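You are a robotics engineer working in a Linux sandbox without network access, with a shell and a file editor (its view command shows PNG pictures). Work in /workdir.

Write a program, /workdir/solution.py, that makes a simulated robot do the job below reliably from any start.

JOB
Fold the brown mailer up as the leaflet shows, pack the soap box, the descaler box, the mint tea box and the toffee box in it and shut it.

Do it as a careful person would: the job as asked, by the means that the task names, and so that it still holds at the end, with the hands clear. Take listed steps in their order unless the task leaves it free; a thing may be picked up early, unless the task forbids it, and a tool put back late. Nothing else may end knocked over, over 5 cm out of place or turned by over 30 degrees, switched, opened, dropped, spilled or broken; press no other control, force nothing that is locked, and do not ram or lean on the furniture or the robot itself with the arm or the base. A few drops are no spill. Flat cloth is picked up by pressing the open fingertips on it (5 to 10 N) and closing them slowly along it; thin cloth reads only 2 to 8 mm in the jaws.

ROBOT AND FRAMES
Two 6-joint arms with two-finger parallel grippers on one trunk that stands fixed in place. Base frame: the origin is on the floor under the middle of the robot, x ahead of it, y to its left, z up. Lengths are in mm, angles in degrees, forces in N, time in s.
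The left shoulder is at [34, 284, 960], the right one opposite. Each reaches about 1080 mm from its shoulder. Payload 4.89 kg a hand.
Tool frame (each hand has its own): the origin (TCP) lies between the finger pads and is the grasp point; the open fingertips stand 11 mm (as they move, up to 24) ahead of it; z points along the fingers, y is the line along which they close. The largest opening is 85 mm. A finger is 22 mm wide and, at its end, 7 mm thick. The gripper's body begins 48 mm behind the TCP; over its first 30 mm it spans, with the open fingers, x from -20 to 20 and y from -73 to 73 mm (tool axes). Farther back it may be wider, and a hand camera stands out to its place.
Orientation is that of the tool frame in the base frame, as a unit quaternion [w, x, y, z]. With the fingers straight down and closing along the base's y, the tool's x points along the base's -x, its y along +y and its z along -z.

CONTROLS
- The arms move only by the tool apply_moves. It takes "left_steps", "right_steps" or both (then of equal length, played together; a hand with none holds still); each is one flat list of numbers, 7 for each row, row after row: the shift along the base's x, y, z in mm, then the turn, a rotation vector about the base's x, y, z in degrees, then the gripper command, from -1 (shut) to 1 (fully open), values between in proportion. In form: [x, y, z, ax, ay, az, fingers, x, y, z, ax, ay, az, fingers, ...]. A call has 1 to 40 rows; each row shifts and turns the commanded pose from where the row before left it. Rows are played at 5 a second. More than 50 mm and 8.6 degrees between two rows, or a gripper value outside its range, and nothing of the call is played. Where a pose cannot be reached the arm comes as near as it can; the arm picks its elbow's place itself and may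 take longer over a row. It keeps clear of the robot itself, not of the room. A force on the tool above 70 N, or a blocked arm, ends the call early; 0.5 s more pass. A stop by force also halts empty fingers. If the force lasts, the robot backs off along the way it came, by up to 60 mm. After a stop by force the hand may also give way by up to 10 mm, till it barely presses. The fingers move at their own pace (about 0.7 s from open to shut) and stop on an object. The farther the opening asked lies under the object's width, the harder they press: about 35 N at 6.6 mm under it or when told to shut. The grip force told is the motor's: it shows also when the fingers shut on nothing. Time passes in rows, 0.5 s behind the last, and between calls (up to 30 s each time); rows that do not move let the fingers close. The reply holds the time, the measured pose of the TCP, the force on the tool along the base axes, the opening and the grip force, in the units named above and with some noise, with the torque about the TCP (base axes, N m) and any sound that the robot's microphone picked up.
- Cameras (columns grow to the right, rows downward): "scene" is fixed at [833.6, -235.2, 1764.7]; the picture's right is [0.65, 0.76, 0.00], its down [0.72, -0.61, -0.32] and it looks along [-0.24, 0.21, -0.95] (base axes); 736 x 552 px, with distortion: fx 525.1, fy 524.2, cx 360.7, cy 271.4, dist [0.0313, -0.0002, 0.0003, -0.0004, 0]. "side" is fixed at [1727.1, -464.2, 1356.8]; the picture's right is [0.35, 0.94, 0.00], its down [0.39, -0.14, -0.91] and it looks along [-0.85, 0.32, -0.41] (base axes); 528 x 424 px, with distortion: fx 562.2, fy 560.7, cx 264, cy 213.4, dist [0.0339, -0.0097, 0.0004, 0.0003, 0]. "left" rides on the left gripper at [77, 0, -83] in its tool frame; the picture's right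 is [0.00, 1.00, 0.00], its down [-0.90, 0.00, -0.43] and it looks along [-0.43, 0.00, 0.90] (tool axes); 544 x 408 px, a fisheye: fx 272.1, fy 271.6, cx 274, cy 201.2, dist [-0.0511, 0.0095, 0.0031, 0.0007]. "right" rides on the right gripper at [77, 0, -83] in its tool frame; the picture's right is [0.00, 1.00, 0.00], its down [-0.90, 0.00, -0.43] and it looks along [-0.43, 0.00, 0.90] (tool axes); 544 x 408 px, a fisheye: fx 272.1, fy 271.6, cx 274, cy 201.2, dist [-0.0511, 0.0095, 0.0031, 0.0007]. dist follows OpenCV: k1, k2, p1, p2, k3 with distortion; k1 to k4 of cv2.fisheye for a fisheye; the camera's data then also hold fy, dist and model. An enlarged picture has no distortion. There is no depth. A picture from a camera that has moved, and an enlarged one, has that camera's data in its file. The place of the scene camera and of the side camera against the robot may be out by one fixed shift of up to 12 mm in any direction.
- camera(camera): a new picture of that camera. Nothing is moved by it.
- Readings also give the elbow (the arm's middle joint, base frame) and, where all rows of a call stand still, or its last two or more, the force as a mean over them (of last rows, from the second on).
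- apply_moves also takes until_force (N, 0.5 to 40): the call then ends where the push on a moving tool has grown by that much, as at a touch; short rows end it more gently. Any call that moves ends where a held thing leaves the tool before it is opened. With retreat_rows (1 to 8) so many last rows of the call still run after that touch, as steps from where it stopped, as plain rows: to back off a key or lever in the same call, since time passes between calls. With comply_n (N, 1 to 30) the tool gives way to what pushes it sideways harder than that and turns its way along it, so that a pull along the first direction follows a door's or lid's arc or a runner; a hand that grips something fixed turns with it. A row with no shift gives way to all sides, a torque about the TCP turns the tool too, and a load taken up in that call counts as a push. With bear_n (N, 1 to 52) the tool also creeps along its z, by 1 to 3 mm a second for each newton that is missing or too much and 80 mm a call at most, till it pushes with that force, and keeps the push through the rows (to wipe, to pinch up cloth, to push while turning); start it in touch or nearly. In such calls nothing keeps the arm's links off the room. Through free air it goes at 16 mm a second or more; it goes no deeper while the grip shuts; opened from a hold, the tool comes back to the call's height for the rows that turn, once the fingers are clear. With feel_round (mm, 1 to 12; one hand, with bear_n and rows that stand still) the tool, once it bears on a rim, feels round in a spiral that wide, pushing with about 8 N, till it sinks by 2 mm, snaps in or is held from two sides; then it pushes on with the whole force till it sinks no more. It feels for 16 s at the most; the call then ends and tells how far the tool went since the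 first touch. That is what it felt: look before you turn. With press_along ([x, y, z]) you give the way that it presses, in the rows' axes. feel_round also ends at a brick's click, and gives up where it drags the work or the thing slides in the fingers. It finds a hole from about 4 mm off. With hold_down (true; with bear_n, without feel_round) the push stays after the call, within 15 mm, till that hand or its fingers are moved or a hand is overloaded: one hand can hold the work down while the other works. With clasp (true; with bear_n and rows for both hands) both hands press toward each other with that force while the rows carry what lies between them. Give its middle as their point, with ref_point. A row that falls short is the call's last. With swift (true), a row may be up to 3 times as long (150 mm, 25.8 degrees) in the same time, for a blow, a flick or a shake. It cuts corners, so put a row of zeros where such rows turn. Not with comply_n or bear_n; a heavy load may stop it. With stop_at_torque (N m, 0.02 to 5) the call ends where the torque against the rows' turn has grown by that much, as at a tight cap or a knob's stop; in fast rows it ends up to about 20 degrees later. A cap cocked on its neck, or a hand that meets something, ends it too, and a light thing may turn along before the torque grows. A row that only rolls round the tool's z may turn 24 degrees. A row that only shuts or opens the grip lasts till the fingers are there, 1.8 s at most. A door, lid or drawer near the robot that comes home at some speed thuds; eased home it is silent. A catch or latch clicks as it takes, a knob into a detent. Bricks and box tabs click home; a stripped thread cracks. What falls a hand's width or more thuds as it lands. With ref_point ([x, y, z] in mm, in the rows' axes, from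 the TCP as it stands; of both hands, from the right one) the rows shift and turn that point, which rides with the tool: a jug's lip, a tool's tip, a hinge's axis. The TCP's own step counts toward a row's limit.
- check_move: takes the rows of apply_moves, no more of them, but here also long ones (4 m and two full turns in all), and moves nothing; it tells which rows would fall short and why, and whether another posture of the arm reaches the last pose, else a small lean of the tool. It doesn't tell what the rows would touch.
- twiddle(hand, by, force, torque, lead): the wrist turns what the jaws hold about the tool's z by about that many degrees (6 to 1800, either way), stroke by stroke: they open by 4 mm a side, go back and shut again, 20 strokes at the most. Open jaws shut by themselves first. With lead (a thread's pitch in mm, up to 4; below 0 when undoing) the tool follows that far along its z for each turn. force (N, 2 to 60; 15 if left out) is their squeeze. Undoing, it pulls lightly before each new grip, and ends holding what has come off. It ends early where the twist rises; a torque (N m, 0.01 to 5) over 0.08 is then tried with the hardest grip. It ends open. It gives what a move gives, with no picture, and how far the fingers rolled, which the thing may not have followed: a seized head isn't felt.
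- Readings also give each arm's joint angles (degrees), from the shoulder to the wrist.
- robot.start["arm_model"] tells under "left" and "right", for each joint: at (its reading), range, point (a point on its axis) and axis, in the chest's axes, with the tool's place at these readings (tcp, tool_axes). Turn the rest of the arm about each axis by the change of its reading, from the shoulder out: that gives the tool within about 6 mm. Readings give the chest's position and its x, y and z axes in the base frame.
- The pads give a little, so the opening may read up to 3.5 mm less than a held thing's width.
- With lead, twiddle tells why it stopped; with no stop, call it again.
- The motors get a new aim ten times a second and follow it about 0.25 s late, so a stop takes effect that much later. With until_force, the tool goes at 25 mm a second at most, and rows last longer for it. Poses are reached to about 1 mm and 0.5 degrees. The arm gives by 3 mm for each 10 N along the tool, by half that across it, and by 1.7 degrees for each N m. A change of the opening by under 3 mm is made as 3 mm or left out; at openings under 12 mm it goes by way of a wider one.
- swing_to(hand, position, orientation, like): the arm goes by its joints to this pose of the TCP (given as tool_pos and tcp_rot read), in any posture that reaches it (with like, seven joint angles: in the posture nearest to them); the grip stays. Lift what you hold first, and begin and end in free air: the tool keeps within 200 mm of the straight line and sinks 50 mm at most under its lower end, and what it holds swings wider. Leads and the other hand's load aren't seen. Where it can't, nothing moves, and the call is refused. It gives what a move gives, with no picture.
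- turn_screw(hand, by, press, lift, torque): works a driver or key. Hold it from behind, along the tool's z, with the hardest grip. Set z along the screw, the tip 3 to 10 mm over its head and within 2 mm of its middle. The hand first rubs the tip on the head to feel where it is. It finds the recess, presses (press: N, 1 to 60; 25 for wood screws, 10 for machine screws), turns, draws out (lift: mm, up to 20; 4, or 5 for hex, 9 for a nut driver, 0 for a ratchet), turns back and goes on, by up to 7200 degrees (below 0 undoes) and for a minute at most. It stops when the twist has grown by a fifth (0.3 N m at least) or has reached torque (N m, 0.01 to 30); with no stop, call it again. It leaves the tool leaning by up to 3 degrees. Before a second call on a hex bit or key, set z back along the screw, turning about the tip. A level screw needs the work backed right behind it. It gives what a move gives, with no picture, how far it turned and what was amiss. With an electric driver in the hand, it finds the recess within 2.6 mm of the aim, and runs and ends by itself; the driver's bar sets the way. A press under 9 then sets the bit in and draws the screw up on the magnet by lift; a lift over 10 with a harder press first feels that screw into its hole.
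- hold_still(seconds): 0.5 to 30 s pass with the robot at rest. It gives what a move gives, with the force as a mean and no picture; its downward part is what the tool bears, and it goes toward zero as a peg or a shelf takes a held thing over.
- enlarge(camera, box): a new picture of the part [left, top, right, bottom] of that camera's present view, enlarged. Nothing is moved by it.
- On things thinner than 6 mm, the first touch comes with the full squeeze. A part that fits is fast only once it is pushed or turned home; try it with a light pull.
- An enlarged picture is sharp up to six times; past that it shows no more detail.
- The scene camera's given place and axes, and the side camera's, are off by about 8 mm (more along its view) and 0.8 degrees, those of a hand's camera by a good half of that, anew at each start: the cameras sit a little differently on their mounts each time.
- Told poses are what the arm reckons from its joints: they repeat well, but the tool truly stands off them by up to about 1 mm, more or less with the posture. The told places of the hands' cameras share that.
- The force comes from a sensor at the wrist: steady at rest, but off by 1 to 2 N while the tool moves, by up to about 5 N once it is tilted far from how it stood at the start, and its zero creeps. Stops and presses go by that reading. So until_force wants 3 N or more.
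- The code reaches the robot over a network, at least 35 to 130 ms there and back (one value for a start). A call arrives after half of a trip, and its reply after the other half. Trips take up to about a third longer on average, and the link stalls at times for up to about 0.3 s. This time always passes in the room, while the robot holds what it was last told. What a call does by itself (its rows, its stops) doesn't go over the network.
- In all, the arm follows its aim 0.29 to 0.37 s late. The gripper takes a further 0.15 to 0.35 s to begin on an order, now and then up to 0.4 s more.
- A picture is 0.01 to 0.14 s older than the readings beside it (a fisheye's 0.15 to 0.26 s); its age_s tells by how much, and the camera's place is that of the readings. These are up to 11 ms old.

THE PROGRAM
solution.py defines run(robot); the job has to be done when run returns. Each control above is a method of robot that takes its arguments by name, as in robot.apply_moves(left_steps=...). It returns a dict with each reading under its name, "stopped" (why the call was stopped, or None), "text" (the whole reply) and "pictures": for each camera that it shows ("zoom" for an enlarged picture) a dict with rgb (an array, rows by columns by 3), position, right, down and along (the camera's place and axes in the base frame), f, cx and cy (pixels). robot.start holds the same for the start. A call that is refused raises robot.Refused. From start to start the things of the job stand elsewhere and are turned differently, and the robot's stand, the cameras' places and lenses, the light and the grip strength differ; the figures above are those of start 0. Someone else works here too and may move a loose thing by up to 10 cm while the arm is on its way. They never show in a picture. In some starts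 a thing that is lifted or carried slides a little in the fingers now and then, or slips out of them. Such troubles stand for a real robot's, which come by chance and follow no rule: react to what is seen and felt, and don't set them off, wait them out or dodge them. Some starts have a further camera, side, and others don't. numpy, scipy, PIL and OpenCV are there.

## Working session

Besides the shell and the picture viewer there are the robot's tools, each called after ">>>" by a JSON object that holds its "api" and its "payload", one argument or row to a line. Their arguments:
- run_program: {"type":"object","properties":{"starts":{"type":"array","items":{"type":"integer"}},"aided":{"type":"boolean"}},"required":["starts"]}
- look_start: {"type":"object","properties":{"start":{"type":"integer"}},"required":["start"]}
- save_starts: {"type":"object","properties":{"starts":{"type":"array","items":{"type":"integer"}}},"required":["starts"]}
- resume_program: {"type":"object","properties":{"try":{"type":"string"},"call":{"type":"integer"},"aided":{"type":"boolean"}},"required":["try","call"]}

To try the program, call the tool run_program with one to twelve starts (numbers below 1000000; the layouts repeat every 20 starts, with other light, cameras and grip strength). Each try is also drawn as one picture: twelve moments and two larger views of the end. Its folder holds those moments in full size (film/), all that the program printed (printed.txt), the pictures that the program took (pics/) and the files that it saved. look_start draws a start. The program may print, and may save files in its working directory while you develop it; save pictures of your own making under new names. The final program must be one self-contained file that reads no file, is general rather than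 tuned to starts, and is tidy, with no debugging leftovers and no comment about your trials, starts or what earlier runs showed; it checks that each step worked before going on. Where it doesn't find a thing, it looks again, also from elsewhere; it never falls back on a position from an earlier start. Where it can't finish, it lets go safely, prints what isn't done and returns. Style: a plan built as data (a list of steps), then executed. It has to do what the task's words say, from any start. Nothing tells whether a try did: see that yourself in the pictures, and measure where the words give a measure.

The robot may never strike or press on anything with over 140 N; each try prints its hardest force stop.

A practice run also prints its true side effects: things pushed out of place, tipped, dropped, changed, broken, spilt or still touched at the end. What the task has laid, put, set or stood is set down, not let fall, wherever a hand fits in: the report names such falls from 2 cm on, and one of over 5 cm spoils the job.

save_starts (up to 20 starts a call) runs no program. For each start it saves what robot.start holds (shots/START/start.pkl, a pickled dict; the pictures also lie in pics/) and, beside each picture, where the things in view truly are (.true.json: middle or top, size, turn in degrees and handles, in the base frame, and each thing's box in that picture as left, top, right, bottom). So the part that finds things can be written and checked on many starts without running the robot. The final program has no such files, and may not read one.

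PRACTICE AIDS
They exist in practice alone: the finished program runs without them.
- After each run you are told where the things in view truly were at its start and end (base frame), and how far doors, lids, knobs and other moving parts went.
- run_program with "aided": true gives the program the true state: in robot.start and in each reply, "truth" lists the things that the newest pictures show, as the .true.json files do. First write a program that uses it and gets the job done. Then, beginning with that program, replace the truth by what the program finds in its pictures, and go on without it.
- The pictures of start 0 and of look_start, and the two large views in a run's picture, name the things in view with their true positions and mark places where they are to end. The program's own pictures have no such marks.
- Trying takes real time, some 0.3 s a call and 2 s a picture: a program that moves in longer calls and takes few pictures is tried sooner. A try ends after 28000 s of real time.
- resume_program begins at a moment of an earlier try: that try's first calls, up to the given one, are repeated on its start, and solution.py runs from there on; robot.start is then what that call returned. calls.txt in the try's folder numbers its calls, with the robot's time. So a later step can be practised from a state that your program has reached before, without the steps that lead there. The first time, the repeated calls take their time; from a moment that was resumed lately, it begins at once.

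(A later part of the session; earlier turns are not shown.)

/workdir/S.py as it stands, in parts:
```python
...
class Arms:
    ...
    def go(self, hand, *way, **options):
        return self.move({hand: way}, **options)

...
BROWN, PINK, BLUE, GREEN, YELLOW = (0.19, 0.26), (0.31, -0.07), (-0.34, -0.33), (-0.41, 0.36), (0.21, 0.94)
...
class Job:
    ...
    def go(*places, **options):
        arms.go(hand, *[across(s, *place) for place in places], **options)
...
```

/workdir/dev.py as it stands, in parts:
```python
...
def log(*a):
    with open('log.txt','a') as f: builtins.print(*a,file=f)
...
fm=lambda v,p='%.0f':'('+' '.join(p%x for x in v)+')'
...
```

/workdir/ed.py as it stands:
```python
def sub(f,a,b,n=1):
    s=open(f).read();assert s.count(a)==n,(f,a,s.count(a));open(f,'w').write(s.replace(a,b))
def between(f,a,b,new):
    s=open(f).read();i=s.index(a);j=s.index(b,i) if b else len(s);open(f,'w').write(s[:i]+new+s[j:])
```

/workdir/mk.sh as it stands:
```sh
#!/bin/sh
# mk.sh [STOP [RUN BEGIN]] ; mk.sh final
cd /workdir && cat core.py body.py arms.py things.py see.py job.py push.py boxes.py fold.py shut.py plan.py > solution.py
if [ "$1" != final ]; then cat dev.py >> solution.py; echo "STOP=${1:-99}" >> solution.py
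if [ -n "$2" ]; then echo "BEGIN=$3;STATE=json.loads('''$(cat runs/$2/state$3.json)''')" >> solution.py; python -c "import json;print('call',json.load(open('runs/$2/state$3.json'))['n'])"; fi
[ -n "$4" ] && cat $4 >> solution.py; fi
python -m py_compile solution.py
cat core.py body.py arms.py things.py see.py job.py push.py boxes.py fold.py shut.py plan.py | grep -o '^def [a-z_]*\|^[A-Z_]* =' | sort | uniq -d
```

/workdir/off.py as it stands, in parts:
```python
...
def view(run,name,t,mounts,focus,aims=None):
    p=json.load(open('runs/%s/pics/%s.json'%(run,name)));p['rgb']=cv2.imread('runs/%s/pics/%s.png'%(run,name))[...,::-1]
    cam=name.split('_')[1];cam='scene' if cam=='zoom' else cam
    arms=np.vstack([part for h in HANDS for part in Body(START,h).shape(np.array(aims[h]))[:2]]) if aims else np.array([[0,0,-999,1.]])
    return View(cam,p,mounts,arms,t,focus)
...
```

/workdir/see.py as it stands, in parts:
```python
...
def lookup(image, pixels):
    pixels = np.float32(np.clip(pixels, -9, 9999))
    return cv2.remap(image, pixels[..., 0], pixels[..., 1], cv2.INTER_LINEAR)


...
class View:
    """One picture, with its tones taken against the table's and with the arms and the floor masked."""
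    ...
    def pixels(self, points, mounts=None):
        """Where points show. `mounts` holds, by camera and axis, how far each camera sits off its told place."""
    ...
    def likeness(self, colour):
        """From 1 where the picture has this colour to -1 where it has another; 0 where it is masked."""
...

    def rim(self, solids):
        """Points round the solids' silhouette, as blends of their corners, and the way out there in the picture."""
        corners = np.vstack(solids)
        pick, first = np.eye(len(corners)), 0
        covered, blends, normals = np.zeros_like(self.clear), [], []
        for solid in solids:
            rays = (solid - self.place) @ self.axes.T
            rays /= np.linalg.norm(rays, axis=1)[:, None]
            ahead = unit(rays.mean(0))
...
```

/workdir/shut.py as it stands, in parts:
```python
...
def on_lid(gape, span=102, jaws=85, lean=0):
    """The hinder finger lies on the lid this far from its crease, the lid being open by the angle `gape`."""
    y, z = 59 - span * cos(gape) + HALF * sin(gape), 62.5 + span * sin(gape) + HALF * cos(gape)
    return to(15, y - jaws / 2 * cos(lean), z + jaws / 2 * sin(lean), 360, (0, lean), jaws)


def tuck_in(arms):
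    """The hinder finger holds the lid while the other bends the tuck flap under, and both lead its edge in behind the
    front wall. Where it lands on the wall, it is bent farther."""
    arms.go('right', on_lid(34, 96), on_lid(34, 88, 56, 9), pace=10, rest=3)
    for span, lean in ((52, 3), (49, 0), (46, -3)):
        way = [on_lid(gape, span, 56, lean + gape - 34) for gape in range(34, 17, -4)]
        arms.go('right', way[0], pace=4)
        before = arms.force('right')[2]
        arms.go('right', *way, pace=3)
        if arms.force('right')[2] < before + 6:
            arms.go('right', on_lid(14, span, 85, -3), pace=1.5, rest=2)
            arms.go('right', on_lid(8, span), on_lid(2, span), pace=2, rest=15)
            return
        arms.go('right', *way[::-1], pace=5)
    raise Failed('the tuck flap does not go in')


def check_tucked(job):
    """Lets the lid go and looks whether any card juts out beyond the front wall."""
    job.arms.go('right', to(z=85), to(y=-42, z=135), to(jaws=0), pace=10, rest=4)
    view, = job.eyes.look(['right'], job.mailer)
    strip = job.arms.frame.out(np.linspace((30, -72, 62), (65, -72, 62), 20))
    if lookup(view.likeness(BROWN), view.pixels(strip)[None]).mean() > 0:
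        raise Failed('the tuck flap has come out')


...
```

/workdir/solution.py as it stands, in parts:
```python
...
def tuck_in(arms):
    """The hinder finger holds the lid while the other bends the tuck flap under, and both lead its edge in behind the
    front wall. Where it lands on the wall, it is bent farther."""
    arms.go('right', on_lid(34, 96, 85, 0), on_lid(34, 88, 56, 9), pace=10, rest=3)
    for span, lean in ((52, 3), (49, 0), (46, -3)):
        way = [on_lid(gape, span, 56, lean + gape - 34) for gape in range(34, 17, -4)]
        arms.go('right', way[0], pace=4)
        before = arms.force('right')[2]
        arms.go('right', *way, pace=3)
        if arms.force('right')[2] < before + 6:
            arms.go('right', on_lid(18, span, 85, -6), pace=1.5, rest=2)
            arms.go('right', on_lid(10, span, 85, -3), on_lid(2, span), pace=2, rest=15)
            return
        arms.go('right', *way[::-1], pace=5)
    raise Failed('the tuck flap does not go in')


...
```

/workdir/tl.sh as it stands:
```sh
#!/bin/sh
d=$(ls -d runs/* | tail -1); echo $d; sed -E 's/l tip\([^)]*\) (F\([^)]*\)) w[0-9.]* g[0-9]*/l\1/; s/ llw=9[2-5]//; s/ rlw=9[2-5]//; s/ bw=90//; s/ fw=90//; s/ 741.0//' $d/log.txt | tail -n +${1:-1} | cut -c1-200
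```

```bash
cd /workdir && python - <<'E'
from ed import *
sub('shut.py',"on_lid(18, span, 85, -6), pace=1.5","on_lid(14, span, 85, -3), pace=1.5")
sub('shut.py',"on_lid(10, span, 85, -3), on_lid(2, span)","on_lid(8, span), on_lid(2, span)")
sub('shut.py',"on_lid(34, 96, 85, 0)","on_lid(34, 96)")
E
cat body.py push.py boxes.py
```

```text
# ---------------------------------------------------------------- the shape of the arms

UPPER_ARM, FOREARM, WRIST_OFFSET, WRIST_BACK = 425, 392, 134, 242
TRUNK_FRONT, SHOULDER_ROOM = 125, 275
HOME = {'left': to(360, 560, 1080, 180, (0, 0), 85), 'right': to(350, -520, 1080, 180, (0, 0), 85)}
HUB = 640, 40, 1070     # a point high over the table that both hands reach


def balls(a, b, radius, count):
    return np.c_[np.linspace(a, b, count), np.full(count, radius)]


class Body:
    """One arm in its elbow-up posture, as a chain of balls."""

    def __init__(self, start, hand):
        self.foot = np.array(start['arm_model'][hand]['point'][0]) + start['chest position']
        self.side = np.sign(self.foot[1])

    def pan(self, pose):
        span = tcp_of(pose) - WRIST_BACK * tool_axes(pose)[:, 2] - self.foot
        return np.degrees(np.arctan2(span[1], span[0]) + self.side * np.arcsin(min(1, WRIST_OFFSET / np.hypot(*span[:2]))))

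    def unwound(self, pose):
        """The same pose with its azimuth in the one turn through which the wrist rolls."""
        return np.r_[pose[:3], self.pan(pose) + (pose[3] - self.pan(pose)) % 360, pose[4:]]

    def shape(self, pose):
        """The balls (x, y, z, radius) of the arm and of the hand, and how far the pose is within reach (mm)."""
        axes, tcp = tool_axes(pose), tcp_of(pose)
        x, y, z = axes.T
        wrist = tcp - WRIST_BACK * z
        left = about_z(self.pan(pose))[:, 1]
        inward, neck = -self.side * left, unit(np.cross(z, left))
        knee = wrist - 100 * neck
        chord = knee - WRIST_OFFSET * inward - self.foot
        length = np.linalg.norm(chord)
        along = min(UPPER_ARM, (UPPER_ARM ** 2 - FOREARM ** 2 + length ** 2) / (2 * length))
        elbow = self.foot + (along * chord + np.sqrt(UPPER_ARM ** 2 - along ** 2) * np.cross(chord, left)) / length
        roll = np.degrees(np.arccos(np.clip(-x @ neck, -1, 1)))
        arm = np.vstack([balls(self.foot + 138 * inward, elbow + 138 * inward, np.maximum(np.linspace(86, 36, 9), 52), 9),
                         balls(elbow + 27 * inward, elbow + 147 * inward, 56, 4),
                         balls(elbow + 7 * inward, knee - 127 * inward, 40, 12),
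                         balls(knee - 147 * inward, knee, 41, 5), balls(knee - 10 * neck, wrist + 10 * neck, 41, 4),
                         balls(wrist - 20 * z, tcp - 125 * z, 40, 5)])
        spread, tip = (pose[6] / 2 + 3) * y, pose[:3] - 10 * z
        hand = np.vstack([balls(tcp - 100 * z - 38 * x, tcp - 100 * z + 82 * x, 22, 5),
                          balls(tcp - 62 * z - 54 * y, tcp - 62 * z + 54 * y, 20, 5),
                          balls(tip - spread, tcp - 62 * z - 54 * y, 13, 4),
                          balls(tip + spread, tcp - 62 * z + 54 * y, 13, 4)])
        return arm, hand, min(UPPER_ARM + FOREARM - length, 170 - roll)


def gap_between(a, b):
    return (np.linalg.norm(a[:, None, :3] - b[:, :3], axis=2) - a[:, 3:] - b[:, 3]).min()


# ---------------------------------------------------------------- sliding the flat mailer to the table's edge

BALANCE, GYRATION = (0, 50), 165    # the flat mailer's centre of mass and the radius of its friction
SKIM = 0.7                          # the fingertips' height as they push
OUTLINE = np.array([complex(s * x, y) for s in (-1, 1) for x, y in (
    (50, -119), (124, -115), (149, -101), (227, -53), (227, 0), (227, 53), (149, 101), (138, 171), (138, 210), (72, 288))])

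# The shut fingers fit these nooks of the outline, and can push there in these directions.
NOOKS = (((156, -71.5), (95, 115, 135, 155, 175)), ((156, 71.5), (185, 205, 225, 245, 265)),
         ((94.5, 239), (195, 220, 245)))
PUSHES = np.array([(s * x, y, 90 + s * (way - 90), length) for s in (-1, 1) for (x, y), ways in NOOKS
                   for way in ways for length in (14, 28, 44, 62, 82, 105, 130)])


def heading(angle):
    return np.exp(1j * np.radians(angle))


def as_pairs(numbers):
    return np.stack([numbers.real, numbers.imag], -1)


def laid(places, points):
    """Points of the pattern, as complex numbers, with the mailer at these places."""
    return places[..., :1] + 1j * places[..., 1:2] + heading(places[..., 2:]) * points


def pushed(places, pushes, part=1):
    """Where a push takes the flat mailer, by the usual model of slow sliding."""
    x, y, way, length = np.moveaxis(pushes, -1, 0)
    spin = np.degrees(((x - BALANCE[0]) * sin(way) - (y - BALANCE[1]) * cos(way)) * length * part / GYRATION ** 2)
    yaw, balance = places[..., 2], complex(*BALANCE)
    middle = laid(places, balance)[..., 0] + length * part * np.sinc(spin / 360) * heading(yaw + way + spin / 2)
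    origin = middle - heading(yaw + spin) * balance
    return np.stack([origin.real, origin.imag, yaw + spin], -1)


def misfit(job, places):
    """Under 1 where the front wall's right end juts out over the table's edge and both arms can work on it."""
    off = places - (650, job.table.right + 60, -50)
    return np.linalg.norm([off[..., 0] / 65, off[..., 1] / 27, wrap(off[..., 2]) / 21], axis=0)


def leaflet_gap(job, points):
    local = (points - complex(*job.leaflet.place[:2])) / heading(job.leaflet.place[2])
    return np.maximum(np.abs(local.real) - LEAFLET[1, 0], LEAFLET[1, 1] - local.imag)


def hazard(job, places, boxes):
    """A cost for each push's place: near the leaflet, on a box, too far off the table, or the nook out of reach."""
    rim, nook = laid(places, OUTLINE), laid(places, PUSHES[:, :1] + 1j * PUSHES[:, 1:2])[..., 0]
    support = job.table.inside(as_pairs(laid(places, complex(*BALANCE))[..., 0]))
    stretch = np.abs(nook - complex(*job.arms.bodies['right'].foot[:2]))
    shortfalls = [30 - leaflet_gap(job, rim).min(-1), 75 - support, 50 - leaflet_gap(job, nook), stretch - 880]
    shortfalls += [(60 - np.abs(rim - complex(*box.place[:2])).min(-1)) / 10 for box in boxes]
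    return np.maximum(shortfalls, 0).sum(0) / 6


def push_way(place, push):
    """The right hand's poses for a push: down beside the nook, along with the mailer, back a little and up."""
    x, y, way, length = push
    nook = complex(x, y)
    clear = nook + 9 * complex(np.sign(x), np.sign(y))
    places = [pushed(place, push, part) for part in np.linspace(0, 1, 7)]
    roll = 180 + wrap(places[3][2] - 90, 180) - places[3][2]
    stops = [(place, clear, 70), (place, clear, SKIM), *[(each, nook, SKIM) for each in places],
             (places[-1], nook - 4 * heading(way), SKIM), (places[-1], clear, 70)]
    return [to(*as_pairs(laid(each, point))[0], z, each[2] + roll, (0, 0), 0) for each, point, z in stops]


def plan_pushes(job, boxes):
    """The cheapest series of pushes that a beam search finds, of those whose first push the right hand can make."""
    start = job.mailer.place
    places, costs, series, options = start[None], np.zeros(1), [[]], []
    for _ in range(6):
        ends = pushed(places[:, None], PUSHES)
        spent = costs[:, None] + 0.3 + PUSHES[:, 3] / 500
        spent += sum(hazard(job, pushed(places[:, None], PUSHES, part), boxes) for part in (0.1, 0.55, 1))
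        totals = spent + np.maximum(misfit(job, ends), 0.3)
        order = np.argsort(totals, axis=None)
        distinct = np.unique(np.round(ends.reshape(-1, 3)[order] / (20, 20, 8)), axis=0, return_index=True)[1]
        best = np.unravel_index(order[np.sort(distinct)[:80]], totals.shape)
        places, costs, series = ends[best], spent[best], [series[i] + [j] for i, j in zip(*best)]
        options += zip(totals[best], series)
    barred = set()
    for _, pushes in sorted(options):
        if pushes[0] not in barred and job.work_at().free('right', *push_way(start, PUSHES[pushes[0]])):
            return PUSHES[pushes]
        barred.add(pushes[0])
    raise Failed('no way to push the mailer')


def slide_to_edge(job):
    job.go_home('left')
    for _ in range(14):
        x, y, _ = job.table.frame(job.mailer.place).out([*BALANCE, 0])
        job.work_at().travel({'right': to(min(x, 750), min(y - 30, 50), 220, 220, (0, 0), 0)})
        job.locate(['right'])
        place = job.mailer.place
        if misfit(job, place) < 1:
            return
        push = plan_pushes(job, job.boxes.values())[0]
        job.work_at().travel({'right': push_way(place, push)[0]})
        job.locate(['right'])
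        if np.abs(wrap(job.mailer.place - place)).max() < 6:
            _, down, *along, up = push_way(job.mailer.place, push)
            job.work_at().go('right', raised(down, 12))
            job.arms.go('right', raised(down, 4), down, *along, pace=12)
            job.arms.go('right', up)
            job.mailer.place = pushed(job.mailer.place, push)
    raise Failed('the mailer does not slide into place')


# ---------------------------------------------------------------- handling the four boxes

# Where each box goes in the mailer. The lid's wings and tuck flap need the room along the side and front walls.
BERTHS = {'soap box': (-40, 27), 'descaler box': (39, 27), 'mint tea box': (-39.5, -23), 'toffee box': (38.5, -22)}
TIPPED = 10     # a box is set in tipped by this much, which keeps the knuckles off the side wall
HOVER, LOW, HIGH = 90, 35, 80   # the hand looks from the first height and carries at the second, or over walls


def grasps():
    """Ways to take a box, the plainest first: the hand, its pose in the box's frame, the side of the box that the jaws
    span, and how far they are askew (they turn the box square as they shut). A leaning hand reaches farther."""
    holds = (1, 0), (1, -12), (1, 12), (0, 0), (1, -25), (1, 25)
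    for cant, hand, lean, (side, skew), way in product((0, -12, 12), HANDS[::-1], range(0, 61, 5), holds, (90, 270)):
        if side or not cant:
            height = 8 + 8 * sin(lean) + abs(cant) / 3
            grasp = to(min(lean, 15) * side, 0, height, 180 * (lean > 35), (lean, 0), 85 - 15 * side)
            yield hand, Frame(yaw=way - 90 * side).pose_out(swung(grasp, grasp[:3], [cant, 0, 0])), side, skew


FETCHING = list(grasps())
PACKING = [('right', to(0, -5 * s, 10, 180 + 90 * s, (0, -12 * s), 85), 0, 0) for s in (1, -1)]


def placed(job, hand, place, grasp, skew=0):
    """The hand's pose for a grasp of a box at this place."""
    askew = np.r_[grasp[:3], Frame(yaw=skew).pose_out(grasp)[3:]]
    return job.arms.bodies[hand].unwound(Frame([*place[:2], 0], place[2]).pose_out(askew))


def hand_clear(job, hand, box, pose):
    """Whether the hand keeps off the other boxes and off all that stands up of the mailer."""
    spread = tool_axes(pose)[:2, 1] * (pose[6] / 2 + 6)
    for other in job.boxes.values():
        tips = job.table.frame(other.place).into(job.table.points([pose[:2] + spread, pose[:2] - spread]))
        if other is not box and (np.abs(tips[:, :2]) < other.size()[:2] / 2 + 13).all(1).any():
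            return False
    edges = np.vstack([balls(*ends, 0, 12) for solid in job.mailer.solids(job.mailer.state, job.table)
                       for ends in zip(solid, np.roll(solid, 1, 0))])
    standing = edges[edges[:, 2] > job.table.level + 10]
    return not len(standing) or gap_between(job.arms.bodies[hand].shape(job.arms.frame.pose_out(pose))[1], standing) > 0


def choose_grasp(job, box, choices):
    """The first of these grasps that can be made, if possible unlike those that have failed; or None."""
    arms, repeat = job.work_at(), None
    for hand, grasp, side, skew in choices:
        pose = placed(job, hand, box.place, grasp, skew)
        if arms.free(hand, backed(pose, HOVER), pose, raised(pose, LOW)) and hand_clear(job, hand, box, pose):
            choice = hand, pose, grasp, box.size()[side]
            if all(np.abs(pose - miss).max() > 20 for miss in box.misses):
                return choice
            repeat = repeat or choice
    return repeat


def laden(job, hand):
    return hand == job.carrier and job.arms.opening(hand) > 10 and job.arms.reading[hand + '_gripper_force'] > 4


def check_hold(job, box, span):
    if not (laden(job, job.carrier) and span - 6 < job.arms.opening(job.carrier) < span + 4):
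        box.lost = True
        raise Failed('the %s is not in the jaws' % box.name)


def in_mailer_frame(job, box):
    return job.table.frame(job.mailer.place).into(box.solids(box.state, job.table)[0])


def approach(job, box, choices):
    """Brings a hand close to a box by stages. It looks at each stage, and begins anew if the box lies elsewhere."""
    arms, aimed, gap = job.work_at(), {}, HOVER
    for _ in range(8):
        choice = choose_grasp(job, box, choices)
        if not choice:
            raise Failed('the %s is out of reach' % box.name)
        hand, pose, _, _ = choice
        if hand not in aimed or np.abs(aimed[hand] - pose).max() > 14:
            job.go_home(*set(HANDS) - {hand})
            gap = HOVER
            arms.travel({hand: backed(pose, gap)})
        elif gap == HOVER:
            gap = LOW
            arms.go(hand, backed(pose, gap), pace=20)
        else:
            return choice
        job.errand = box, pose
        job.find(box, [hand])
        aimed = {hand: pose}
    raise Failed('the %s does not stay put' % box.name)


def pick_up(job, box, choices):
    """Takes a box. Gives the hand's pose in the box's frame and the width held."""
    arms, (hand, pose, grasp, span) = job.arms, approach(job, box, choices)
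    if not arms.go(hand, pose, pace=5, until_force=8):
        box.lost = True
        raise Failed('the fingers do not get past the %s' % box.name)
    arms.jaws(hand, span - 8)
    job.carrier, job.source = hand, arms.pose(hand)
    check_hold(job, box, span)
    by_walls = job.locked and in_mailer_frame(job, box)[:, 1].max() > -65
    arms.shift(hand, z=HIGH if by_walls else LOW, pace=15)
    check_hold(job, box, span)
    return backed(grasp, finger_reach(grasp[6]) - finger_reach(span - 8), span - 8), span


def set_down(job, box, span, depth, opening):
    check_hold(job, box, span)
    job.arms.feel(job.carrier, depth, 5, 2)
    job.arms.jaws(job.carrier, opening)
    hand, job.carrier, job.errand = job.carrier, None, None
    job.arms.go(hand, backed(job.arms.pose(hand), 30), pace=8)
    job.arms.go(hand, backed(job.arms.pose(hand), HOVER - 30))


def parking_room(job, box):
    """For each cell, how far a box there stays clear of the edges and the other things, and of all that folding sweeps."""
    places = [job.mailer.place]
    if not job.locked and misfit(job, places[0]) > 1:
        for push in plan_pushes(job, ()):
            places += [pushed(places[-1], push, part) for part in (0.25, 0.5, 0.75, 1)]
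    places += list(np.linspace((*places[-1][:2], wrap(places[-1][2])), job.station(), 6))
    swept = [solid for place in places for solid in job.mailer.solids(dict(zip(LOOSE, place)), job.table)]
    swept += [job.table.frame(job.station()).out(prism(rectangle(-290, 0, -110, 290), 0, 0))]
    gaps = [job.table.inside(GRID) - 42, leaflet_gap(job, GRID @ (1, 1j)) - 90]
    gaps += [np.linalg.norm(GRID - other.place[:2], axis=2) - 100 for other in job.boxes.values() if other is not box]
    return np.min(gaps, 0), distance_from(footprint(swept)) - 50


def choose_spot(job, grasp, merit):
    """The place of most merit to which the hand can carry its box and from which the right hand can pack it."""
    arms, lifted = job.arms, job.arms.pose(job.carrier)
    spots = GRID[::5, ::5].reshape(-1, 2)[np.argsort(-merit[::5, ::5], axis=None)]
    for spot in spots[np.unique(np.int32(np.geomspace(1, 1000, 900))) - 1]:
        for swing in sorted(range(-150, 181, 30), key=abs):
            place = (*spot, lifted[3] - grasp[3] + swing)
            pose = placed(job, job.carrier, place, grasp)
            if handy(job, place) and arms.free(job.carrier, backed(pose, HOVER), pose, raised(pose, LOW), lifted):
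                return place
    raise Failed('no room to put the box')


def park(job, name):
    """Puts a box out of the mailer's way, where the right hand can take it upright; by stages if need be."""
    box, arms = job.boxes[name], job.work_at()
    for stage in range(3):
        free, unswept = parking_room(job, box)
        unswept = np.minimum(unswept, STATION_X - 120 - GRID[..., 0])
        distance = np.linalg.norm(GRID - box.place[:2], axis=2)
        if np.minimum(free + 10, unswept).flat[distance.argmin()] > -15 * stage:
            if handy(job, box.place, 4) and choose_grasp(job, box, PACKING):
                return
        grasp, span = pick_up(job, box, FETCHING)
        hand = job.carrier
        place = choose_spot(job, grasp, 5 * np.minimum(free, 0) + np.minimum(free, 15) + np.minimum(unswept, 25) - distance / 15)
        pose = placed(job, hand, place, grasp)
        arms.go(hand, raised(pose, arms.pose(hand)[2] - pose[2]), raised(pose, 12), pace=30)
        set_down(job, box, span, 20, min(span + 24, 85))
        box.place = place
        job.find(box, [hand])


def handy(job, place, margin=12):
    """Whether the right hand could take a box for packing there, and that much nearer to the robot."""
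    poses = [placed(job, 'right', np.subtract(place, (margin, 0, 0)), grasp) for _, grasp, _, _ in PACKING]
    return any(job.arms.free('right', backed(pose, HOVER), pose - (0, 0, 0, margin, 0, 0, 0), pose + (0, 0, 0, margin, 0, 0, 0))
               for pose in poses)


def stowed(job, box):
    return (np.abs(in_mailer_frame(job, box)[:, :2]) < (92, 60)).all()


def slide_in_jaws(job, box, held):
    """How far the right hand's last view shows its box to have slid sideways from the frame `held`."""
    guess = dict(zip(('x', 'y', 'z', 'yaw'), (*held.origin - (0, 0, job.table.level), held.yaw)))
    values, matched, _ = fit(box, {**job.eyes.mounts, **box.state, **guess}, [job.eyes.views['right']], job.table, {'x': 6, 'y': 6, 'z': 2})
    return held.into([values['x'], values['y'], 0])[1] if matched > 12 else 0


def pack(job, name):
    box, (x, y), length = job.boxes[name], BERTHS[name], BOXES[name][0][0]
    release_front_wall(job)
    if not choose_grasp(job, box, PACKING):
        if stowed(job, box):
            return
        park(job, name)
    grasp, span = pick_up(job, box, PACKING)
    arms, s, yaw = job.work_at(job.mailer.place), np.sign(x), 270 - grasp[3]
    before_wall = Frame([x - 12 * s, -115, arms.pose('right')[2] - grasp[2]], yaw)
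    arms.travel({'right': before_wall.pose_out(grasp)}, 0)
    held = Frame(arms.frame.out(before_wall.origin), arms.frame.yaw + yaw)
    job.locate(['scene', 'right'])
    check_hold(job, box, span)
    grasp[1] -= slide_in_jaws(job, box, held)
    level = Frame([x, y, 2 * HALF], yaw).pose_out(grasp)
    pose = swung(level, np.array([x - s * length / 2, y, 2 * HALF]), [0, -s * TIPPED, 0])
    inner = pose - (12 * s, 0, 0, 0, 0, 0, 0)
    arms.go('right', to(z=level[2] + HIGH), raised(inner, HIGH), raised(inner, 24), raised(pose, 22), pace=20)
    set_down(job, box, span, 28, span + 6)
    box.place = *arms.frame.out([x, y, 0])[:2], arms.frame.yaw
    arms.go('right', OVER_TRAY)
    job.find(box, ['right'])
    if not stowed(job, box):
        raise Failed('the %s does not lie in the mailer' % name)
```

```bash
cd /workdir && cat fk.sh && ./fk.sh 2>&1 | tail -24 | cut -c1-160
```

```text
#!/bin/sh
cd /workdir; python fake.py ${1:-4} ${2:-25} 'range(10)' > /tmp/f1 2>&1 & python fake.py ${1:-4} ${2:-25} 'range(10,20)' > /tmp/f2 2>&1; wait; cat /tmp/f1 /tmp/f2 | sed 's/push([^)]*)[^ ]* /P/g; s/so:r12 de:r12 mi:r12 to:r12//' | cut -c1-200
Traceback (most recent call last):
  File "/workdir/fake.py", line 51, in <module>
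    try: f(j,*x)
         ~^^^^^^
  File "shut.py", line 103, in shut_lid
    check_tucked(job)
    ~~~~~~~~~~~~^^^^^
  File "shut.py", line 61, in check_tucked
    view, = job.eyes.look(['right'], job.mailer)
    ^^^^^
TypeError: cannot unpack non-iterable bool object
Traceback (most recent call last):
  File "/workdir/fake.py", line 51, in <module>
    try: f(j,*x)
         ~^^^^^^
  File "shut.py", line 103, in shut_lid
    check_tucked(job)
    ~~~~~~~~~~~~^^^^^
  File "shut.py", line 61, in check_tucked
    view, = job.eyes.look(['right'], job.mailer)
    ^^^^^
TypeError: cannot unpack non-iterable bool object
```

```bash
cd /workdir && cut -c1-260 fake.py | sed -n 1,55p
```

```text
"""kinematic run of the whole plan with perfect sight"""
import sys,json,pickle,time
SRC='core body arms things see job push boxes fold shut plan'.split()
for fn in SRC: exec(compile(open(fn+'.py').read(),fn+'.py','exec'))
from r3 import truth
TB=json.load(open('tables.json'))
class R:
    class Refused(Exception): pass
    def __init__(s,n): s.start=pickle.load(open(f'shots/{n}/start.pkl','rb'))
def make(n,seed=0,jit=0):
    rng=np.random.default_rng(seed);T=truth(n);j=Job(R(n));a=j.arms;t=j.table;t.near,t.right=TB[str(n)];t.far,t.left,t.measured=t.near+860,t.right+700,True
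    for th in(j.mailer,j.leaflet,*j.boxes.values()):
        q=T[th.name.replace('mailer','brown mailer')];th.place=np.r_[q['centre'][:2],q['yaw']]+rng.normal(size=3)*jit
    c=t.frame(j.leaflet.place).out(LEAFLET);a.obstacles=np.vstack([balls(*e,3,22) for e in np.linspace(c[:2],c[2:],17)]);j.rows=0;j.least=99;j.log=[];j.trace=[]
    def play(paths,**o):
        for row in zip(*paths.values()): a.aim.update(zip(paths,row));j.rows+=1
        j.least=min(j.least,*[a.room(dict(zip(paths,r))) for r in list(zip(*paths.values()))[::-3]]);j.rows+=4
        return o.get('until_force',8)>=8
    a.play=play;a.force=lambda h:np.zeros(3);a.measured=lambda h:a.aim[h];a.opening=lambda h:a.aim[h][6]+6;a.reading={h+'_gripper_force':20 for h in HANDS}
    a.feel=lambda h,d,*x,**k:(a.shift(h,z=6-d),a.tip(h)[2])[1]
    j.find=lambda *x:None;j.eyes.find=j.eyes.look=lambda *x:True;j.eyes.views={h:None for h in CAMERAS};globals()['plainness']=lambda *x:0;globals()['slide_in_jaws']=lambda *x:0
    G=globals();pp=G.setdefault('pp0',plan_pushes)
    def pl(job,boxes):
        r=pp(job,boxes)
        if len(boxes): j.push=r[0];j.before=job.mailer.place;j.wait=1;j.log.append('push(%d %d %d %d)/%d'%(*r[0],len(r)))
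        return r
    def find(th,c):
        if getattr(j,'wait',0)==2:
            G['GYRATION']=rng.uniform(135,195);j.trace+=[pushed(j.before,j.push,p) for p in(0,.5,1)];th.place=j.trace[-1];G['GYRATION']=165;j.wait=0
        elif getattr(j,'wait',0): j.wait=2
    j.find=find;G['plan_pushes']=pl;cg=G.setdefault('pu0',pick_up)
    def pu(job,box,*x):
        r=cg(job,box,*x);j.log.append('%s:%s%d'%(box.name[:2],job.carrier[0],np.hypot(*r[0][4:6])+.5));return r
    G['pick_up']=pu;cs=G.setdefault('cs0',choose_spot)
    def cs1(job,grasp,merit):
        p=cs(job,grasp,merit);j.log[-1]+='(%d %d:%d)'%(*p[:2],merit.flat[np.linalg.norm(GRID-p[:2],axis=2).argmin()]+np.linalg.norm(job.arms.pose(job.carrier)[:2]-p[:2])/15);return p
    G['choose_spot']=cs1;a.call=lambda *x,**k:None;Arms.clicks=property(lambda s:2,lambda s,v:None)
    return j
def picture(j):
    I=np.zeros((*GRID.shape[:2],3),np.uint8);I[j.table.inside(GRID)>0]=90
    for p in j.trace+list(np.linspace(j.trace[-1] if j.trace else j.mailer.place,j.station(),4)): I[footprint(j.mailer.solids(dict(zip(LOOSE,p)),j.table))]=(60,110,150)
    I[footprint(j.leaflet.solids(j.leaflet.state,j.table))]=255
    for b,c in zip(j.boxes.values(),((200,150,255),(255,120,0),(0,200,0),(0,230,255))): I[footprint(b.solids(b.state,j.table))]=c
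    return I[:260,50:280]
if __name__=='__main__':
    lo,hi=map(int,sys.argv[1:3]);ims=[]
    for n in eval(sys.argv[3]):
        j=make(n);j.go_home();t0=time.time();o=''
        for i,(title,f,*x) in list(enumerate(PLAN))[lo:hi]:
            j.least=99
            try: f(j,*x)
            except Failed as e: import traceback;o+=' FAIL %s: %s %s'%(title,e,[(q.name,q.lineno) for q in traceback.extract_tb(e.__traceback__)][1:]);break
            if j.least<0: o+=' [%d:%d]'%(i,j.least)
        print(n,'%ds cpu%d'%(j.rows/5,time.time()-t0),*j.log[:12],o,flush=True);ims.append(picture(j))
    ims+=[ims[0]*0]*(-len(ims)%7);cv2.imwrite('mine/m.png',np.vstack([np.hstack(ims[i:i+7]) for i in range(0,len(ims),7)]))
```

```bash
cd /workdir && python - <<'E'
from ed import *
sub('shut.py',"    if lookup(view.likeness(BROWN), view.pixels(strip)[None]).mean() > 0:\n","    if view.shows(BROWN, strip):\n")
sub('see.py','''    def rim(self, solids):''','''    def shows(self, colour, points):
        return lookup(self.likeness(colour), self.pixels(points)[None]).mean() > 0

    def rim(self, solids):''')
sub('fake.py',"j.eyes.find=j.eyes.look=lambda *x:True;","j.eyes.find=lambda *x:True;j.eyes.look=lambda *x:[type('V',(),{'shows':lambda *x:False})()];")
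E
./fk.sh 2>&1 | cut -c1-150; cat x_d.py > x_o.py; cat >> x_o.py <<'F'
ATTEMPTS=3
_ol=on_lid;_ct=check_tucked;OFF=[-14];_lg=let_go;_sh=View.shows
def on_lid(*a): return _ol(*a)+(0,OFF[0]*(len(a)>1),0,0,0,0,0)
def let_go(job): OFF[0]=0;_lg(job)
def _shows(s,c,p): log('   shows',fm(lookup(s.likeness(c),s.pixels(p)[None]).ravel()[::2],'%.1f'));return _sh(s,c,p)
View.shows=_shows
F
./mk.sh 24 051_start94 23 x_o.py
```

```text
0 677s cpu12 mi:r15(280 -100:39) to:r0(260 200:30) PP  [8:-10]
1 732s cpu14 so:r0(280 -40:39) de:r0(280 120:40) mi:r20(260 240:28) to:r15(260 -200:19) PPP  [8:-10]
2 675s cpu12 de:r0(400 140:40) mi:r35(320 220:29) to:r25(400 -160:26) PP  [8:-10]
3 670s cpu15 mi:r0(340 80:38) to:r15(260 160:32) PP  [8:-10]
4 712s cpu15 so:r0(340 60:40) de:r0(400 160:40) mi:r15(320 260:40) to:l10(300 160:22) PP  [8:-10]
5 701s cpu13 so:r0(400 60:40) de:r0(280 -120:40) mi:r15(380 180:40) to:r20(300 0:39) PP  [8:-10]
6 745s cpu16 so:r0(320 -80:40) de:r0(360 40:40) mi:r45(380 160:39) to:r30(280 220:39) PPPPPso:r12 de:r12 mi:r12  [8:-10]
7 743s cpu15 so:r0(280 -140:40) de:r0(280 100:40) mi:r15(280 -20:28) to:r15(280 220:36) PPPP  [8:-10]
8 686s cpu13 de:r0(280 -140:40) mi:r5(320 260:40) to:r20(280 0:37) PP  [8:-10]
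9 675s cpu13 so:r0(380 -160:40) mi:r20(340 -40:39) to:r35(360 200:39) PP  [8:-10]
10 694s cpu13 so:r0(280 -40:40) de:r0(420 120:40) mi:r15(300 120:39) to:r50(360 -140:39) PP  [8:-10]
11 743s cpu15 mi:r30(400 -180:39) to:r20(420 240:40) PPPPPPPPso:r12 de:r12  [8:-10]
12 671s cpu15 de:r0(300 -140:40) mi:r10(420 40:36) to:r23(360 140:39) P  [8:-10]
13 672s cpu13 so:r0(340 -60:40) mi:r50(420 120:39) to:r15(420 240:39) PP  [8:-10]
14 689s cpu13 de:r0(440 140:37) mi:r15(340 -180:40) to:r15(340 -20:39) PP  [8:-10]
15 662s cpu12 mi:r10(320 40:39) to:r15(360 -200:35) PP  [8:-10]
16 679s cpu13 so:r0(280 -120:40) mi:r5(300 20:39) to:r20(340 220:40) PP  [8:-10]
17 746s cpu17 so:r0(360 400:40) mi:r5(260 200:22) to:l5(260 -80:12) PPPP  [8:-10]
18 698s cpu16 de:r0(340 20:40) mi:l23(360 -120:39) to:r5(320 240:32) PP  [8:-10]
19 674s cpu13 mi:r5(320 -240:39) to:r5(320 200:39) PP  [8:-10]
call 477
```

>>> {"api": "resume_program", "payload": {
  "try": "051_start94",
  "call": 477,
  "aided": true
}}

```text
start 94: the program ran to its end; ended at 965 s after 116 calls; force stops 0; side effects: none; picture: runs/056_start94/film.png
truly, at the start (base frame, mm): brown mailer middle [649.0, -125.0, 741.0], turned -12.0 degrees; soap box middle [326.0, 112.0, 749.0], turned 175.0 degrees; brown mailer inside top [650.0, -121.0, 743.0], turned -12.0 degrees; descaler box middle [515.0, 133.0, 748.0], turned 95.0 degrees; mint tea box middle [979.0, -124.0, 749.0], turned 102.0 degrees; toffee box middle [940.0, 43.0, 748.0], turned 25.0 degrees; leaflet middle [582.0, 340.0, 873.0], turned 0.0 degrees; brown mailer left front ear middle [512.0, -186.0, 741.0], turned to -0.0 degrees (shut 90.0, open 0.0); brown mailer front wall middle [630.0, -212.0, 741.0], turned to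 0.0 degrees (shut 90.0, open 0.0); brown mailer left outer wall middle [523.0, -98.0, 741.0], turned to -0.0 degrees (shut 90.0, open 0.0); brown mailer left wall top middle [490.0, -91.0, 741.0], turned to 0.0 degrees (shut 90.0, open 0.0); brown mailer left inner wall middle [457.0, -84.0, 741.0], turned to 0.0 degrees (shut 90.0, open 0.0); brown mailer left back ear middle [549.0, -14.0, 741.0], turned to 0.0 degrees (shut 90.0, open 0.0); brown mailer tuck flap middle [704.0, 131.0, 741.0], turned to -0.0 degrees (shut 90.0, open 0.0); brown mailer back wall middle [668.0, -37.0, 741.0], turned to -0.0 degrees (shut 90.0, open 0.0); brown mailer right front ear middle [749.0, -237.0, 741.0], turned to -0.0 degrees (shut 90.0, open 0.0)
truly, at the end (base frame, mm): brown mailer middle [602.0, -136.0, 741.0], turned -88.0 degrees; brown mailer left wall top middle [599.0, -40.0, 803.0], turned to 89.8 degrees (shut 90.0, open 0.0); brown mailer right wall top middle [605.0, -231.0, 802.0], turned to 92.9 degrees (shut 90.0, open 0.0); brown mailer right outer wall middle [605.0, -234.0, 772.0], turned to 89.6 degrees (shut 90.0, open 0.0); brown mailer right inner wall middle [605.0, -227.0, 772.0], turned to 86.4 degrees (shut 90.0, open 0.0); brown mailer right lid wing middle [605.0, -221.0, 779.0], turned to 94.0 degrees (shut 90.0, open 0.0); brown mailer left outer wall middle [599.0, -37.0, 772.0], turned to 89.5 degrees (shut 90.0, open 0.0); brown mailer left lid wing middle [599.0, -50.0, 779.0], turned to 93.4 degrees (shut 90.0, open 0.0); brown mailer left inner wall middle [599.0, -44.0, 773.0], turned to 89.5 degrees (shut 90.0, open 0.0); brown mailer back wall middle [661.0, -134.0, 772.0], turned to 90.5 degrees (shut 90.0, open 0.0); brown mailer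 lid middle [603.0, -136.0, 802.0], turned to 90.2 degrees (shut 90.0, open 0.0); brown mailer tuck flap middle [546.0, -138.0, 774.0], turned to 89.4 degrees (shut 90.0, open 0.0); brown mailer front wall middle [543.0, -138.0, 772.0], turned to 89.7 degrees (shut 90.0, open 0.0); leaflet middle [582.0, 340.0, 873.0], turned 0.0 degrees
truly, parts that move: brown mailer left front ear turns from 90 (shut) to 0 (open) degrees: -0 at the start, -0 to 90 on the way, 89.5 at the end; brown mailer front wall turns from 90 (shut) to 0 (open) degrees: 0 at the start, 0 to 91.2 on the way, 89.7 at the end; brown mailer left outer wall turns from 90 (shut) to 0 (open) degrees: -0 at the start, -0 to 90.4 on the way, 89.5 at the end; brown mailer left wall top turns from 90 (shut) to 0 (open) degrees: 0 at the start, 0 to 89.8 on the way, 89.8 at the end; brown mailer left inner wall turns from 90 (shut) to 0 (open) degrees: 0 at the start, 0 to 89.6 on the way, 89.5 at the end; brown mailer left back ear turns from 90 (shut) to 0 (open) degrees: 0 at the start, 0 to 0 on the way, 0 at the end; brown mailer tuck flap turns from 90 (shut) to 0 (open) degrees: -0 at the start, -0 to 107.8 on the way, 89.4 at the end; brown mailer back wall turns from 90 (shut) to 0 (open) degrees: -0 at the start, -0 to 90.9 on the way, 90.5 at the end
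Trying to shut the lid: the tuck flap has come out
The mailer is folded, packed and shut.
```

```bash
cd /workdir && ./tl.sh 14
```

```text
runs/056_start94
   T#508  lF(-1 -3 15) r tip(15.2 -66.6 121.8) F(-0 1 3) w85.3 g0 lid=52 tf=64 M(596.0 -136.0 -90.0 0.0)
   T#510  lF(-0 -3 15) r tip(15.2 -53.5 126.7) F(-0 1 1) w56.4 g1 lid=58 tf=64 M(595.0 -137.0 -91.0 0.0)
   T#512  lF(-1 -2 14) r tip(15.2 -25.4 95.4) F(0 -2 5) w57.1 g2 lid=61 tf=96 M(596.0 -137.0 -91.0 0.0)
   #514 STOP stopped in row 11 (right hand): the held thing left the tool; the commanded pose is now the measured one
   T#514  lF(-1 -1 14) r tip(15.3 -31.0 80.1) F(-0 -1 1) w56.1 g1 lid=72 tf=90 fw=91 M(596.0 -137.0 -90.0 0.0)
   T#516  lF(-1 -1 14) r tip(15.4 -30.9 78.0) F(1 -4 3) w56.4 g2 lid=73 tf=90 fw=91 M(597.0 -137.0 -90.0 0.0)
   T#518  lF(-1 -0 14) r tip(15.4 -31.7 74.5) F(1 -3 3) w56.4 g2 lid=75 tf=88 fw=91 M(597.0 -137.0 -90.0 0.0)
   T#520  lF(-1 -0 14) r tip(15.4 -45.8 65.3) F(0 2 3) w83.0 g2 lid=77 tf=66 fw=91 M(597.0 -137.0 -90.0 0.0)
   T#522  lF(-1 -0 14) r tip(15.2 -47.8 67.7) F(-0 1 6) w83.3 g2 lid=85 tf=60 fw=91 M(597.0 -137.0 -90.0 0.0)
   T#524  lF(-1 -0 14) r tip(14.6 -41.6 147.3) F(-1 1 -1) w0.0 g31 lid=51 tf=60 fw=91 M(597.0 -137.0 -90.0 0.0)
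   shows (1.0 1.0 1.0 1.0 1.0 1.0 1.0 1.0 1.0 1.0)
!! Trying to shut the lid: the tuck flap has come out
   T#528  lF(0 0 -1) r tip(555.0 -150.2 134.0) F(1 0 -1) w0.0 g32 lid=51 tf=60 fw=91 M(597.0 -137.0 -90.0 0.0)
   T#530  lF(0 -0 -0) r tip(555.1 -150.6 133.9) F(1 0 -1) w0.0 g32 lid=51 tf=60 bw=91 fw=91 M(597.0 -137.0 -90.0 0.0)
   T#532  lF(0 -0 -0) r tip(554.9 -150.8 184.1) F(0 0 -1) w0.0 g32 lid=51 tf=60 bw=91 fw=91 M(597.0 -137.0 -90.0 0.0)
   T#534  lF(0 0 -0) r tip(349.3 -519.6 327.8) F(0 0 0) w85.3 g0 lid=51 tf=60 bw=91 fw=91 M(597.0 -137.0 -90.0 0.0)
23 shut the lid  #535 t894
   T#536  lF(-0 0 0) r tip(212.4 -29.9 223.3) F(0 1 0) w0.0 g30 lid=51 tf=60 bw=91 fw=91 M(597.0 -137.0 -90.0 0.0)
   #541 mailer slr 350/351 (596 -136 -90) err(-0.7 1.0 0.1) lid=53/51
   T#542  lF(-1 0 0) r tip(209.8 -32.0 210.5) F(-0 1 0) w0.0 g30 lid=51 tf=60 bw=91 fw=91 M(597.0 -137.0 -90.0 0.0)
   #547 mailer slr 390/391 (596 -136 -90) err(-0.8 1.3 0.0) lid=54/51
   T#548  lF(-1 0 -0) r tip(210.1 -31.9 210.4) F(-0 1 0) w0.0 g30 lid=51 tf=60 bw=91 fw=91 M(597.0 -137.0 -90.0 0.0)
   T#550  lF(-0 0 2) r tip(210.1 -31.8 210.4) F(-0 1 0) w0.0 g30 lid=51 tf=60 bw=91 fw=91 M(597.0 -137.0 -90.0 0.0)
   #551 feel l 62.9 open 0.0
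   T#552  lF(-1 -3 15) r tip(210.1 -32.1 210.6) F(-0 1 0) w0.0 g30 lid=51 tf=60 bw=91 fw=91 M(597.0 -137.0 -90.0 0.0)
   #557 mailer slr 344/345 (596 -136 -90) err(-0.8 1.3 -0.1) lid=53/51
   T#558  lF(-1 -3 15) r tip(15.2 65.4 138.8) F(0 1 0) w84.7 g0 lid=51 tf=60 bw=91 fw=91 M(597.0 -137.0 -90.0 0.0)
   T#560  lF(-1 -2 15) r tip(15.1 -67.2 120.7) F(-1 1 0) w84.7 g0 lid=54 tf=60 bw=91 fw=91 M(597.0 -137.0 -90.0 0.0)
   T#562  lF(-1 -3 15) r tip(14.5 -40.1 126.7) F(-0 0 0) w56.1 g0 lid=54 tf=60 bw=91 fw=91 M(598.0 -137.0 -90.0 0.0)
   T#564  lF(-0 -1 14) r tip(14.5 -11.9 94.5) F(1 -3 3) w56.4 g2 lid=61 tf=108 bw=88 fw=91 M(600.0 -136.0 -89.0 0.0)
   T#566  lF(-1 -0 14) r tip(15.2 -18.3 73.4) F(1 -3 1) w56.4 g2 lid=76 tf=105 bw=88 fw=91 M(602.0 -136.0 -88.0 0.0)
   T#568  lF(-1 -0 14) r tip(14.9 -32.5 65.9) F(0 2 3) w85.3 g2 lid=75 tf=101 bw=88 M(602.0 -135.0 -88.0 0.0)
   T#570  lF(-0 -0 14) r tip(14.9 -35.2 66.0) F(-1 0 3) w85.3 g1 lid=86 tf=93 bw=88 M(602.0 -136.0 -88.0 0.0)
   T#572  lF(-1 -0 14) r tip(14.6 -42.4 147.1) F(-0 1 -0) w0.0 g30 lid=86 tf=93 M(602.0 -136.0 -88.0 0.0)
   shows (-0.9 -0.9 -0.9 -0.9 -0.9 -0.9 -0.9 -0.9 -0.9 -0.9)
   T#576  lF(-1 -0 14) r tip(15.1 -41.7 62.3) F(-1 1 2) w0.0 g31 lid=90 tf=89 M(602.0 -136.0 -88.0 0.0)
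   T#578  lF(-1 -0 14) r tip(15.3 -41.7 62.2) F(-1 1 1) w0.0 g30 lid=90 tf=89 M(602.0 -136.0 -88.0 0.0)
   T#580  lF(-1 -0 14) r tip(15.2 -41.9 62.3) F(-0 1 0) w0.0 g30 lid=90 tf=89 M(602.0 -136.0 -88.0 0.0)
   T#582  lF(-1 -0 14) r tip(15.1 -41.9 62.4) F(0 1 0) w0.0 g31 lid=90 tf=89 M(602.0 -136.0 -88.0 0.0)
   T#585  lF(-1 -0 14) r tip(15.3 -41.4 85.2) F(-0 0 -1) w0.0 g30 lid=90 tf=89 M(602.0 -136.0 -88.0 0.0)
   T#587  lF(-1 -0 -0) r tip(209.6 -30.7 129.9) F(-1 1 1) w0.0 g31 lid=90 tf=89 M(602.0 -136.0 -88.0 0.0)
   T#589  lF(-0 0 -0) r tip(151.2 129.9 70.7) F(-1 1 0) w0.0 g31 lid=90 tf=89 M(602.0 -136.0 -88.0 0.0)
   #593 mailer sr 356/363 (601 -135 -88) err(-0.6 1.5 -0.0) lid=89/90
!! The mailer is folded, packed and shut.
END #593 t964
```

```bash
cd /workdir && python - <<'E'
from ed import *
between('shut.py',"    arms.go('right', on_lid(34, 96)","        before = arms.force",'''    arms.go('right', on_lid(34, 80, 85, 11), on_lid(34, 52, 85, 11), pace=8)
    for jaws in (56, 52, 48):
        way = [on_lid(gape, 52, jaws, gape + jaws - 88) for gape in range(34, 17, -4)]
        arms.go('right', way[0], pace=2, rest=2)
''')
sub('shut.py',"on_lid(14, span, 85, -3)","on_lid(14, 52, 85, -3)")
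sub('shut.py',"on_lid(8, span), on_lid(2, span)","on_lid(8, 52), on_lid(2, 52)")
E
sed -n '/^def tuck_in/,/^def check_tucked/p' shut.py; cat x_d.py > x_o.py; cat >> x_o.py <<'F'
ATTEMPTS=3
F
./mk.sh 24 051_start94 23 x_o.py
```

```text
def tuck_in(arms):
    """The hinder finger holds the lid while the other bends the tuck flap under, and both lead its edge in behind the
    front wall. Where it lands on the wall, it is bent farther."""
    arms.go('right', on_lid(34, 80, 85, 11), on_lid(34, 52, 85, 11), pace=8)
    for jaws in (56, 52, 48):
        way = [on_lid(gape, 52, jaws, gape + jaws - 88) for gape in range(34, 17, -4)]
        arms.go('right', way[0], pace=2, rest=2)
        before = arms.force('right')[2]
        arms.go('right', *way, pace=3)
        if arms.force('right')[2] < before + 6:
            arms.go('right', on_lid(14, 52, 85, -3), pace=1.5, rest=2)
            arms.go('right', on_lid(8, 52), on_lid(2, 52), pace=2, rest=15)
            return
        arms.go('right', *way[::-1], pace=5)
    raise Failed('the tuck flap does not go in')


def check_tucked(job):
call 477
```

>>> {"api": "resume_program", "payload": {
  "try": "051_start94",
  "call": 477,
  "aided": true
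}}

```text
start 94: the program ran to its end; ended at 904 s after 66 calls; force stops 0; side effects: none; picture: runs/057_start94/film.png
truly, at the start (base frame, mm): brown mailer middle [649.0, -125.0, 741.0], turned -12.0 degrees; soap box middle [326.0, 112.0, 749.0], turned 175.0 degrees; brown mailer inside top [650.0, -121.0, 743.0], turned -12.0 degrees; descaler box middle [515.0, 133.0, 748.0], turned 95.0 degrees; mint tea box middle [979.0, -124.0, 749.0], turned 102.0 degrees; toffee box middle [940.0, 43.0, 748.0], turned 25.0 degrees; leaflet middle [582.0, 340.0, 873.0], turned 0.0 degrees; brown mailer left front ear middle [512.0, -186.0, 741.0], turned to -0.0 degrees (shut 90.0, open 0.0); brown mailer front wall middle [630.0, -212.0, 741.0], turned to 0.0 degrees (shut 90.0, open 0.0); brown mailer left outer wall middle [523.0, -98.0, 741.0], turned to -0.0 degrees (shut 90.0, open 0.0); brown mailer left wall top middle [490.0, -91.0, 741.0], turned to 0.0 degrees (shut 90.0, open 0.0); brown mailer left inner wall middle [457.0, -84.0, 741.0], turned to 0.0 degrees (shut 90.0, open 0.0); brown mailer left back ear middle [549.0, -14.0, 741.0], turned to 0.0 degrees (shut 90.0, open 0.0); brown mailer tuck flap middle [704.0, 131.0, 741.0], turned to -0.0 degrees (shut 90.0, open 0.0); brown mailer back wall middle [668.0, -37.0, 741.0], turned to -0.0 degrees (shut 90.0, open 0.0); brown mailer right front ear middle [749.0, -237.0, 741.0], turned to -0.0 degrees (shut 90.0, open 0.0)
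truly, at the end (base frame, mm): brown mailer middle [596.0, -137.0, 741.0], turned -91.0 degrees; soap box middle [623.0, -93.0, 752.0], turned 89.0 degrees; brown mailer inside top [600.0, -137.0, 743.0], turned -91.0 degrees; descaler box middle [623.0, -175.0, 751.0], turned -90.0 degrees; brown mailer left wall top middle [597.0, -42.0, 803.0], turned to 89.8 degrees (shut 90.0, open 0.0); brown mailer right wall top middle [595.0, -232.0, 802.0], turned to 93.0 degrees (shut 90.0, open 0.0); brown mailer right outer wall middle [595.0, -235.0, 772.0], turned to 89.6 degrees (shut 90.0, open 0.0); brown mailer left outer wall middle [597.0, -38.0, 772.0], turned to 89.5 degrees (shut 90.0, open 0.0); brown mailer left front ear middle [564.0, -41.0, 771.0], turned to 89.5 degrees (shut 90.0, open 0.0); brown mailer right inner wall middle [595.0, -228.0, 772.0], turned to 86.3 degrees (shut 90.0, open 0.0); brown mailer right lid wing middle [595.0, -222.0, 779.0], turned to 94.0 degrees (shut 90.0, open 0.0); brown mailer left lid wing middle [597.0, -51.0, 779.0], turned to 93.4 degrees (shut 90.0, open 0.0); brown mailer left inner wall middle [597.0, -45.0, 773.0], turned to 89.6 degrees (shut 90.0, open 0.0); brown mailer back wall middle [654.0, -137.0, 772.0], turned to 91.1 degrees (shut 90.0, open 0.0); brown mailer lid middle [596.0, -137.0, 802.0], turned to 89.6 degrees (shut 90.0, open 0.0); brown mailer tuck flap middle [540.0, -136.0, 774.0], turned to 90.0 degrees (shut 90.0, open 0.0)
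truly, parts that move: brown mailer left front ear turns from 90 (shut) to 0 (open) degrees: -0 at the start, -0 to 89.7 on the way, 89.5 at the end; brown mailer front wall turns from 90 (shut) to 0 (open) degrees: 0 at the start, 0 to 90 on the way, 89.3 at the end; brown mailer left outer wall turns from 90 (shut) to 0 (open) degrees: -0 at the start, -0 to 90.1 on the way, 89.5 at the end; brown mailer left wall top turns from 90 (shut) to 0 (open) degrees: 0 at the start, 0 to 89.8 on the way, 89.8 at the end; brown mailer left inner wall turns from 90 (shut) to 0 (open) degrees: 0 at the start, 0 to 89.6 on the way, 89.6 at the end; brown mailer left back ear turns from 90 (shut) to 0 (open) degrees: 0 at the start, 0 to 0 on the way, 0 at the end; brown mailer tuck flap turns from 90 (shut) to 0 (open) degrees: -0 at the start, -0 to 122.4 on the way, 90 at the end; brown mailer back wall turns from 90 (shut) to 0 (open) degrees: -0 at the start, -0 to 91.1 on the way, 91.1 at the end
The mailer is folded, packed and shut.
```

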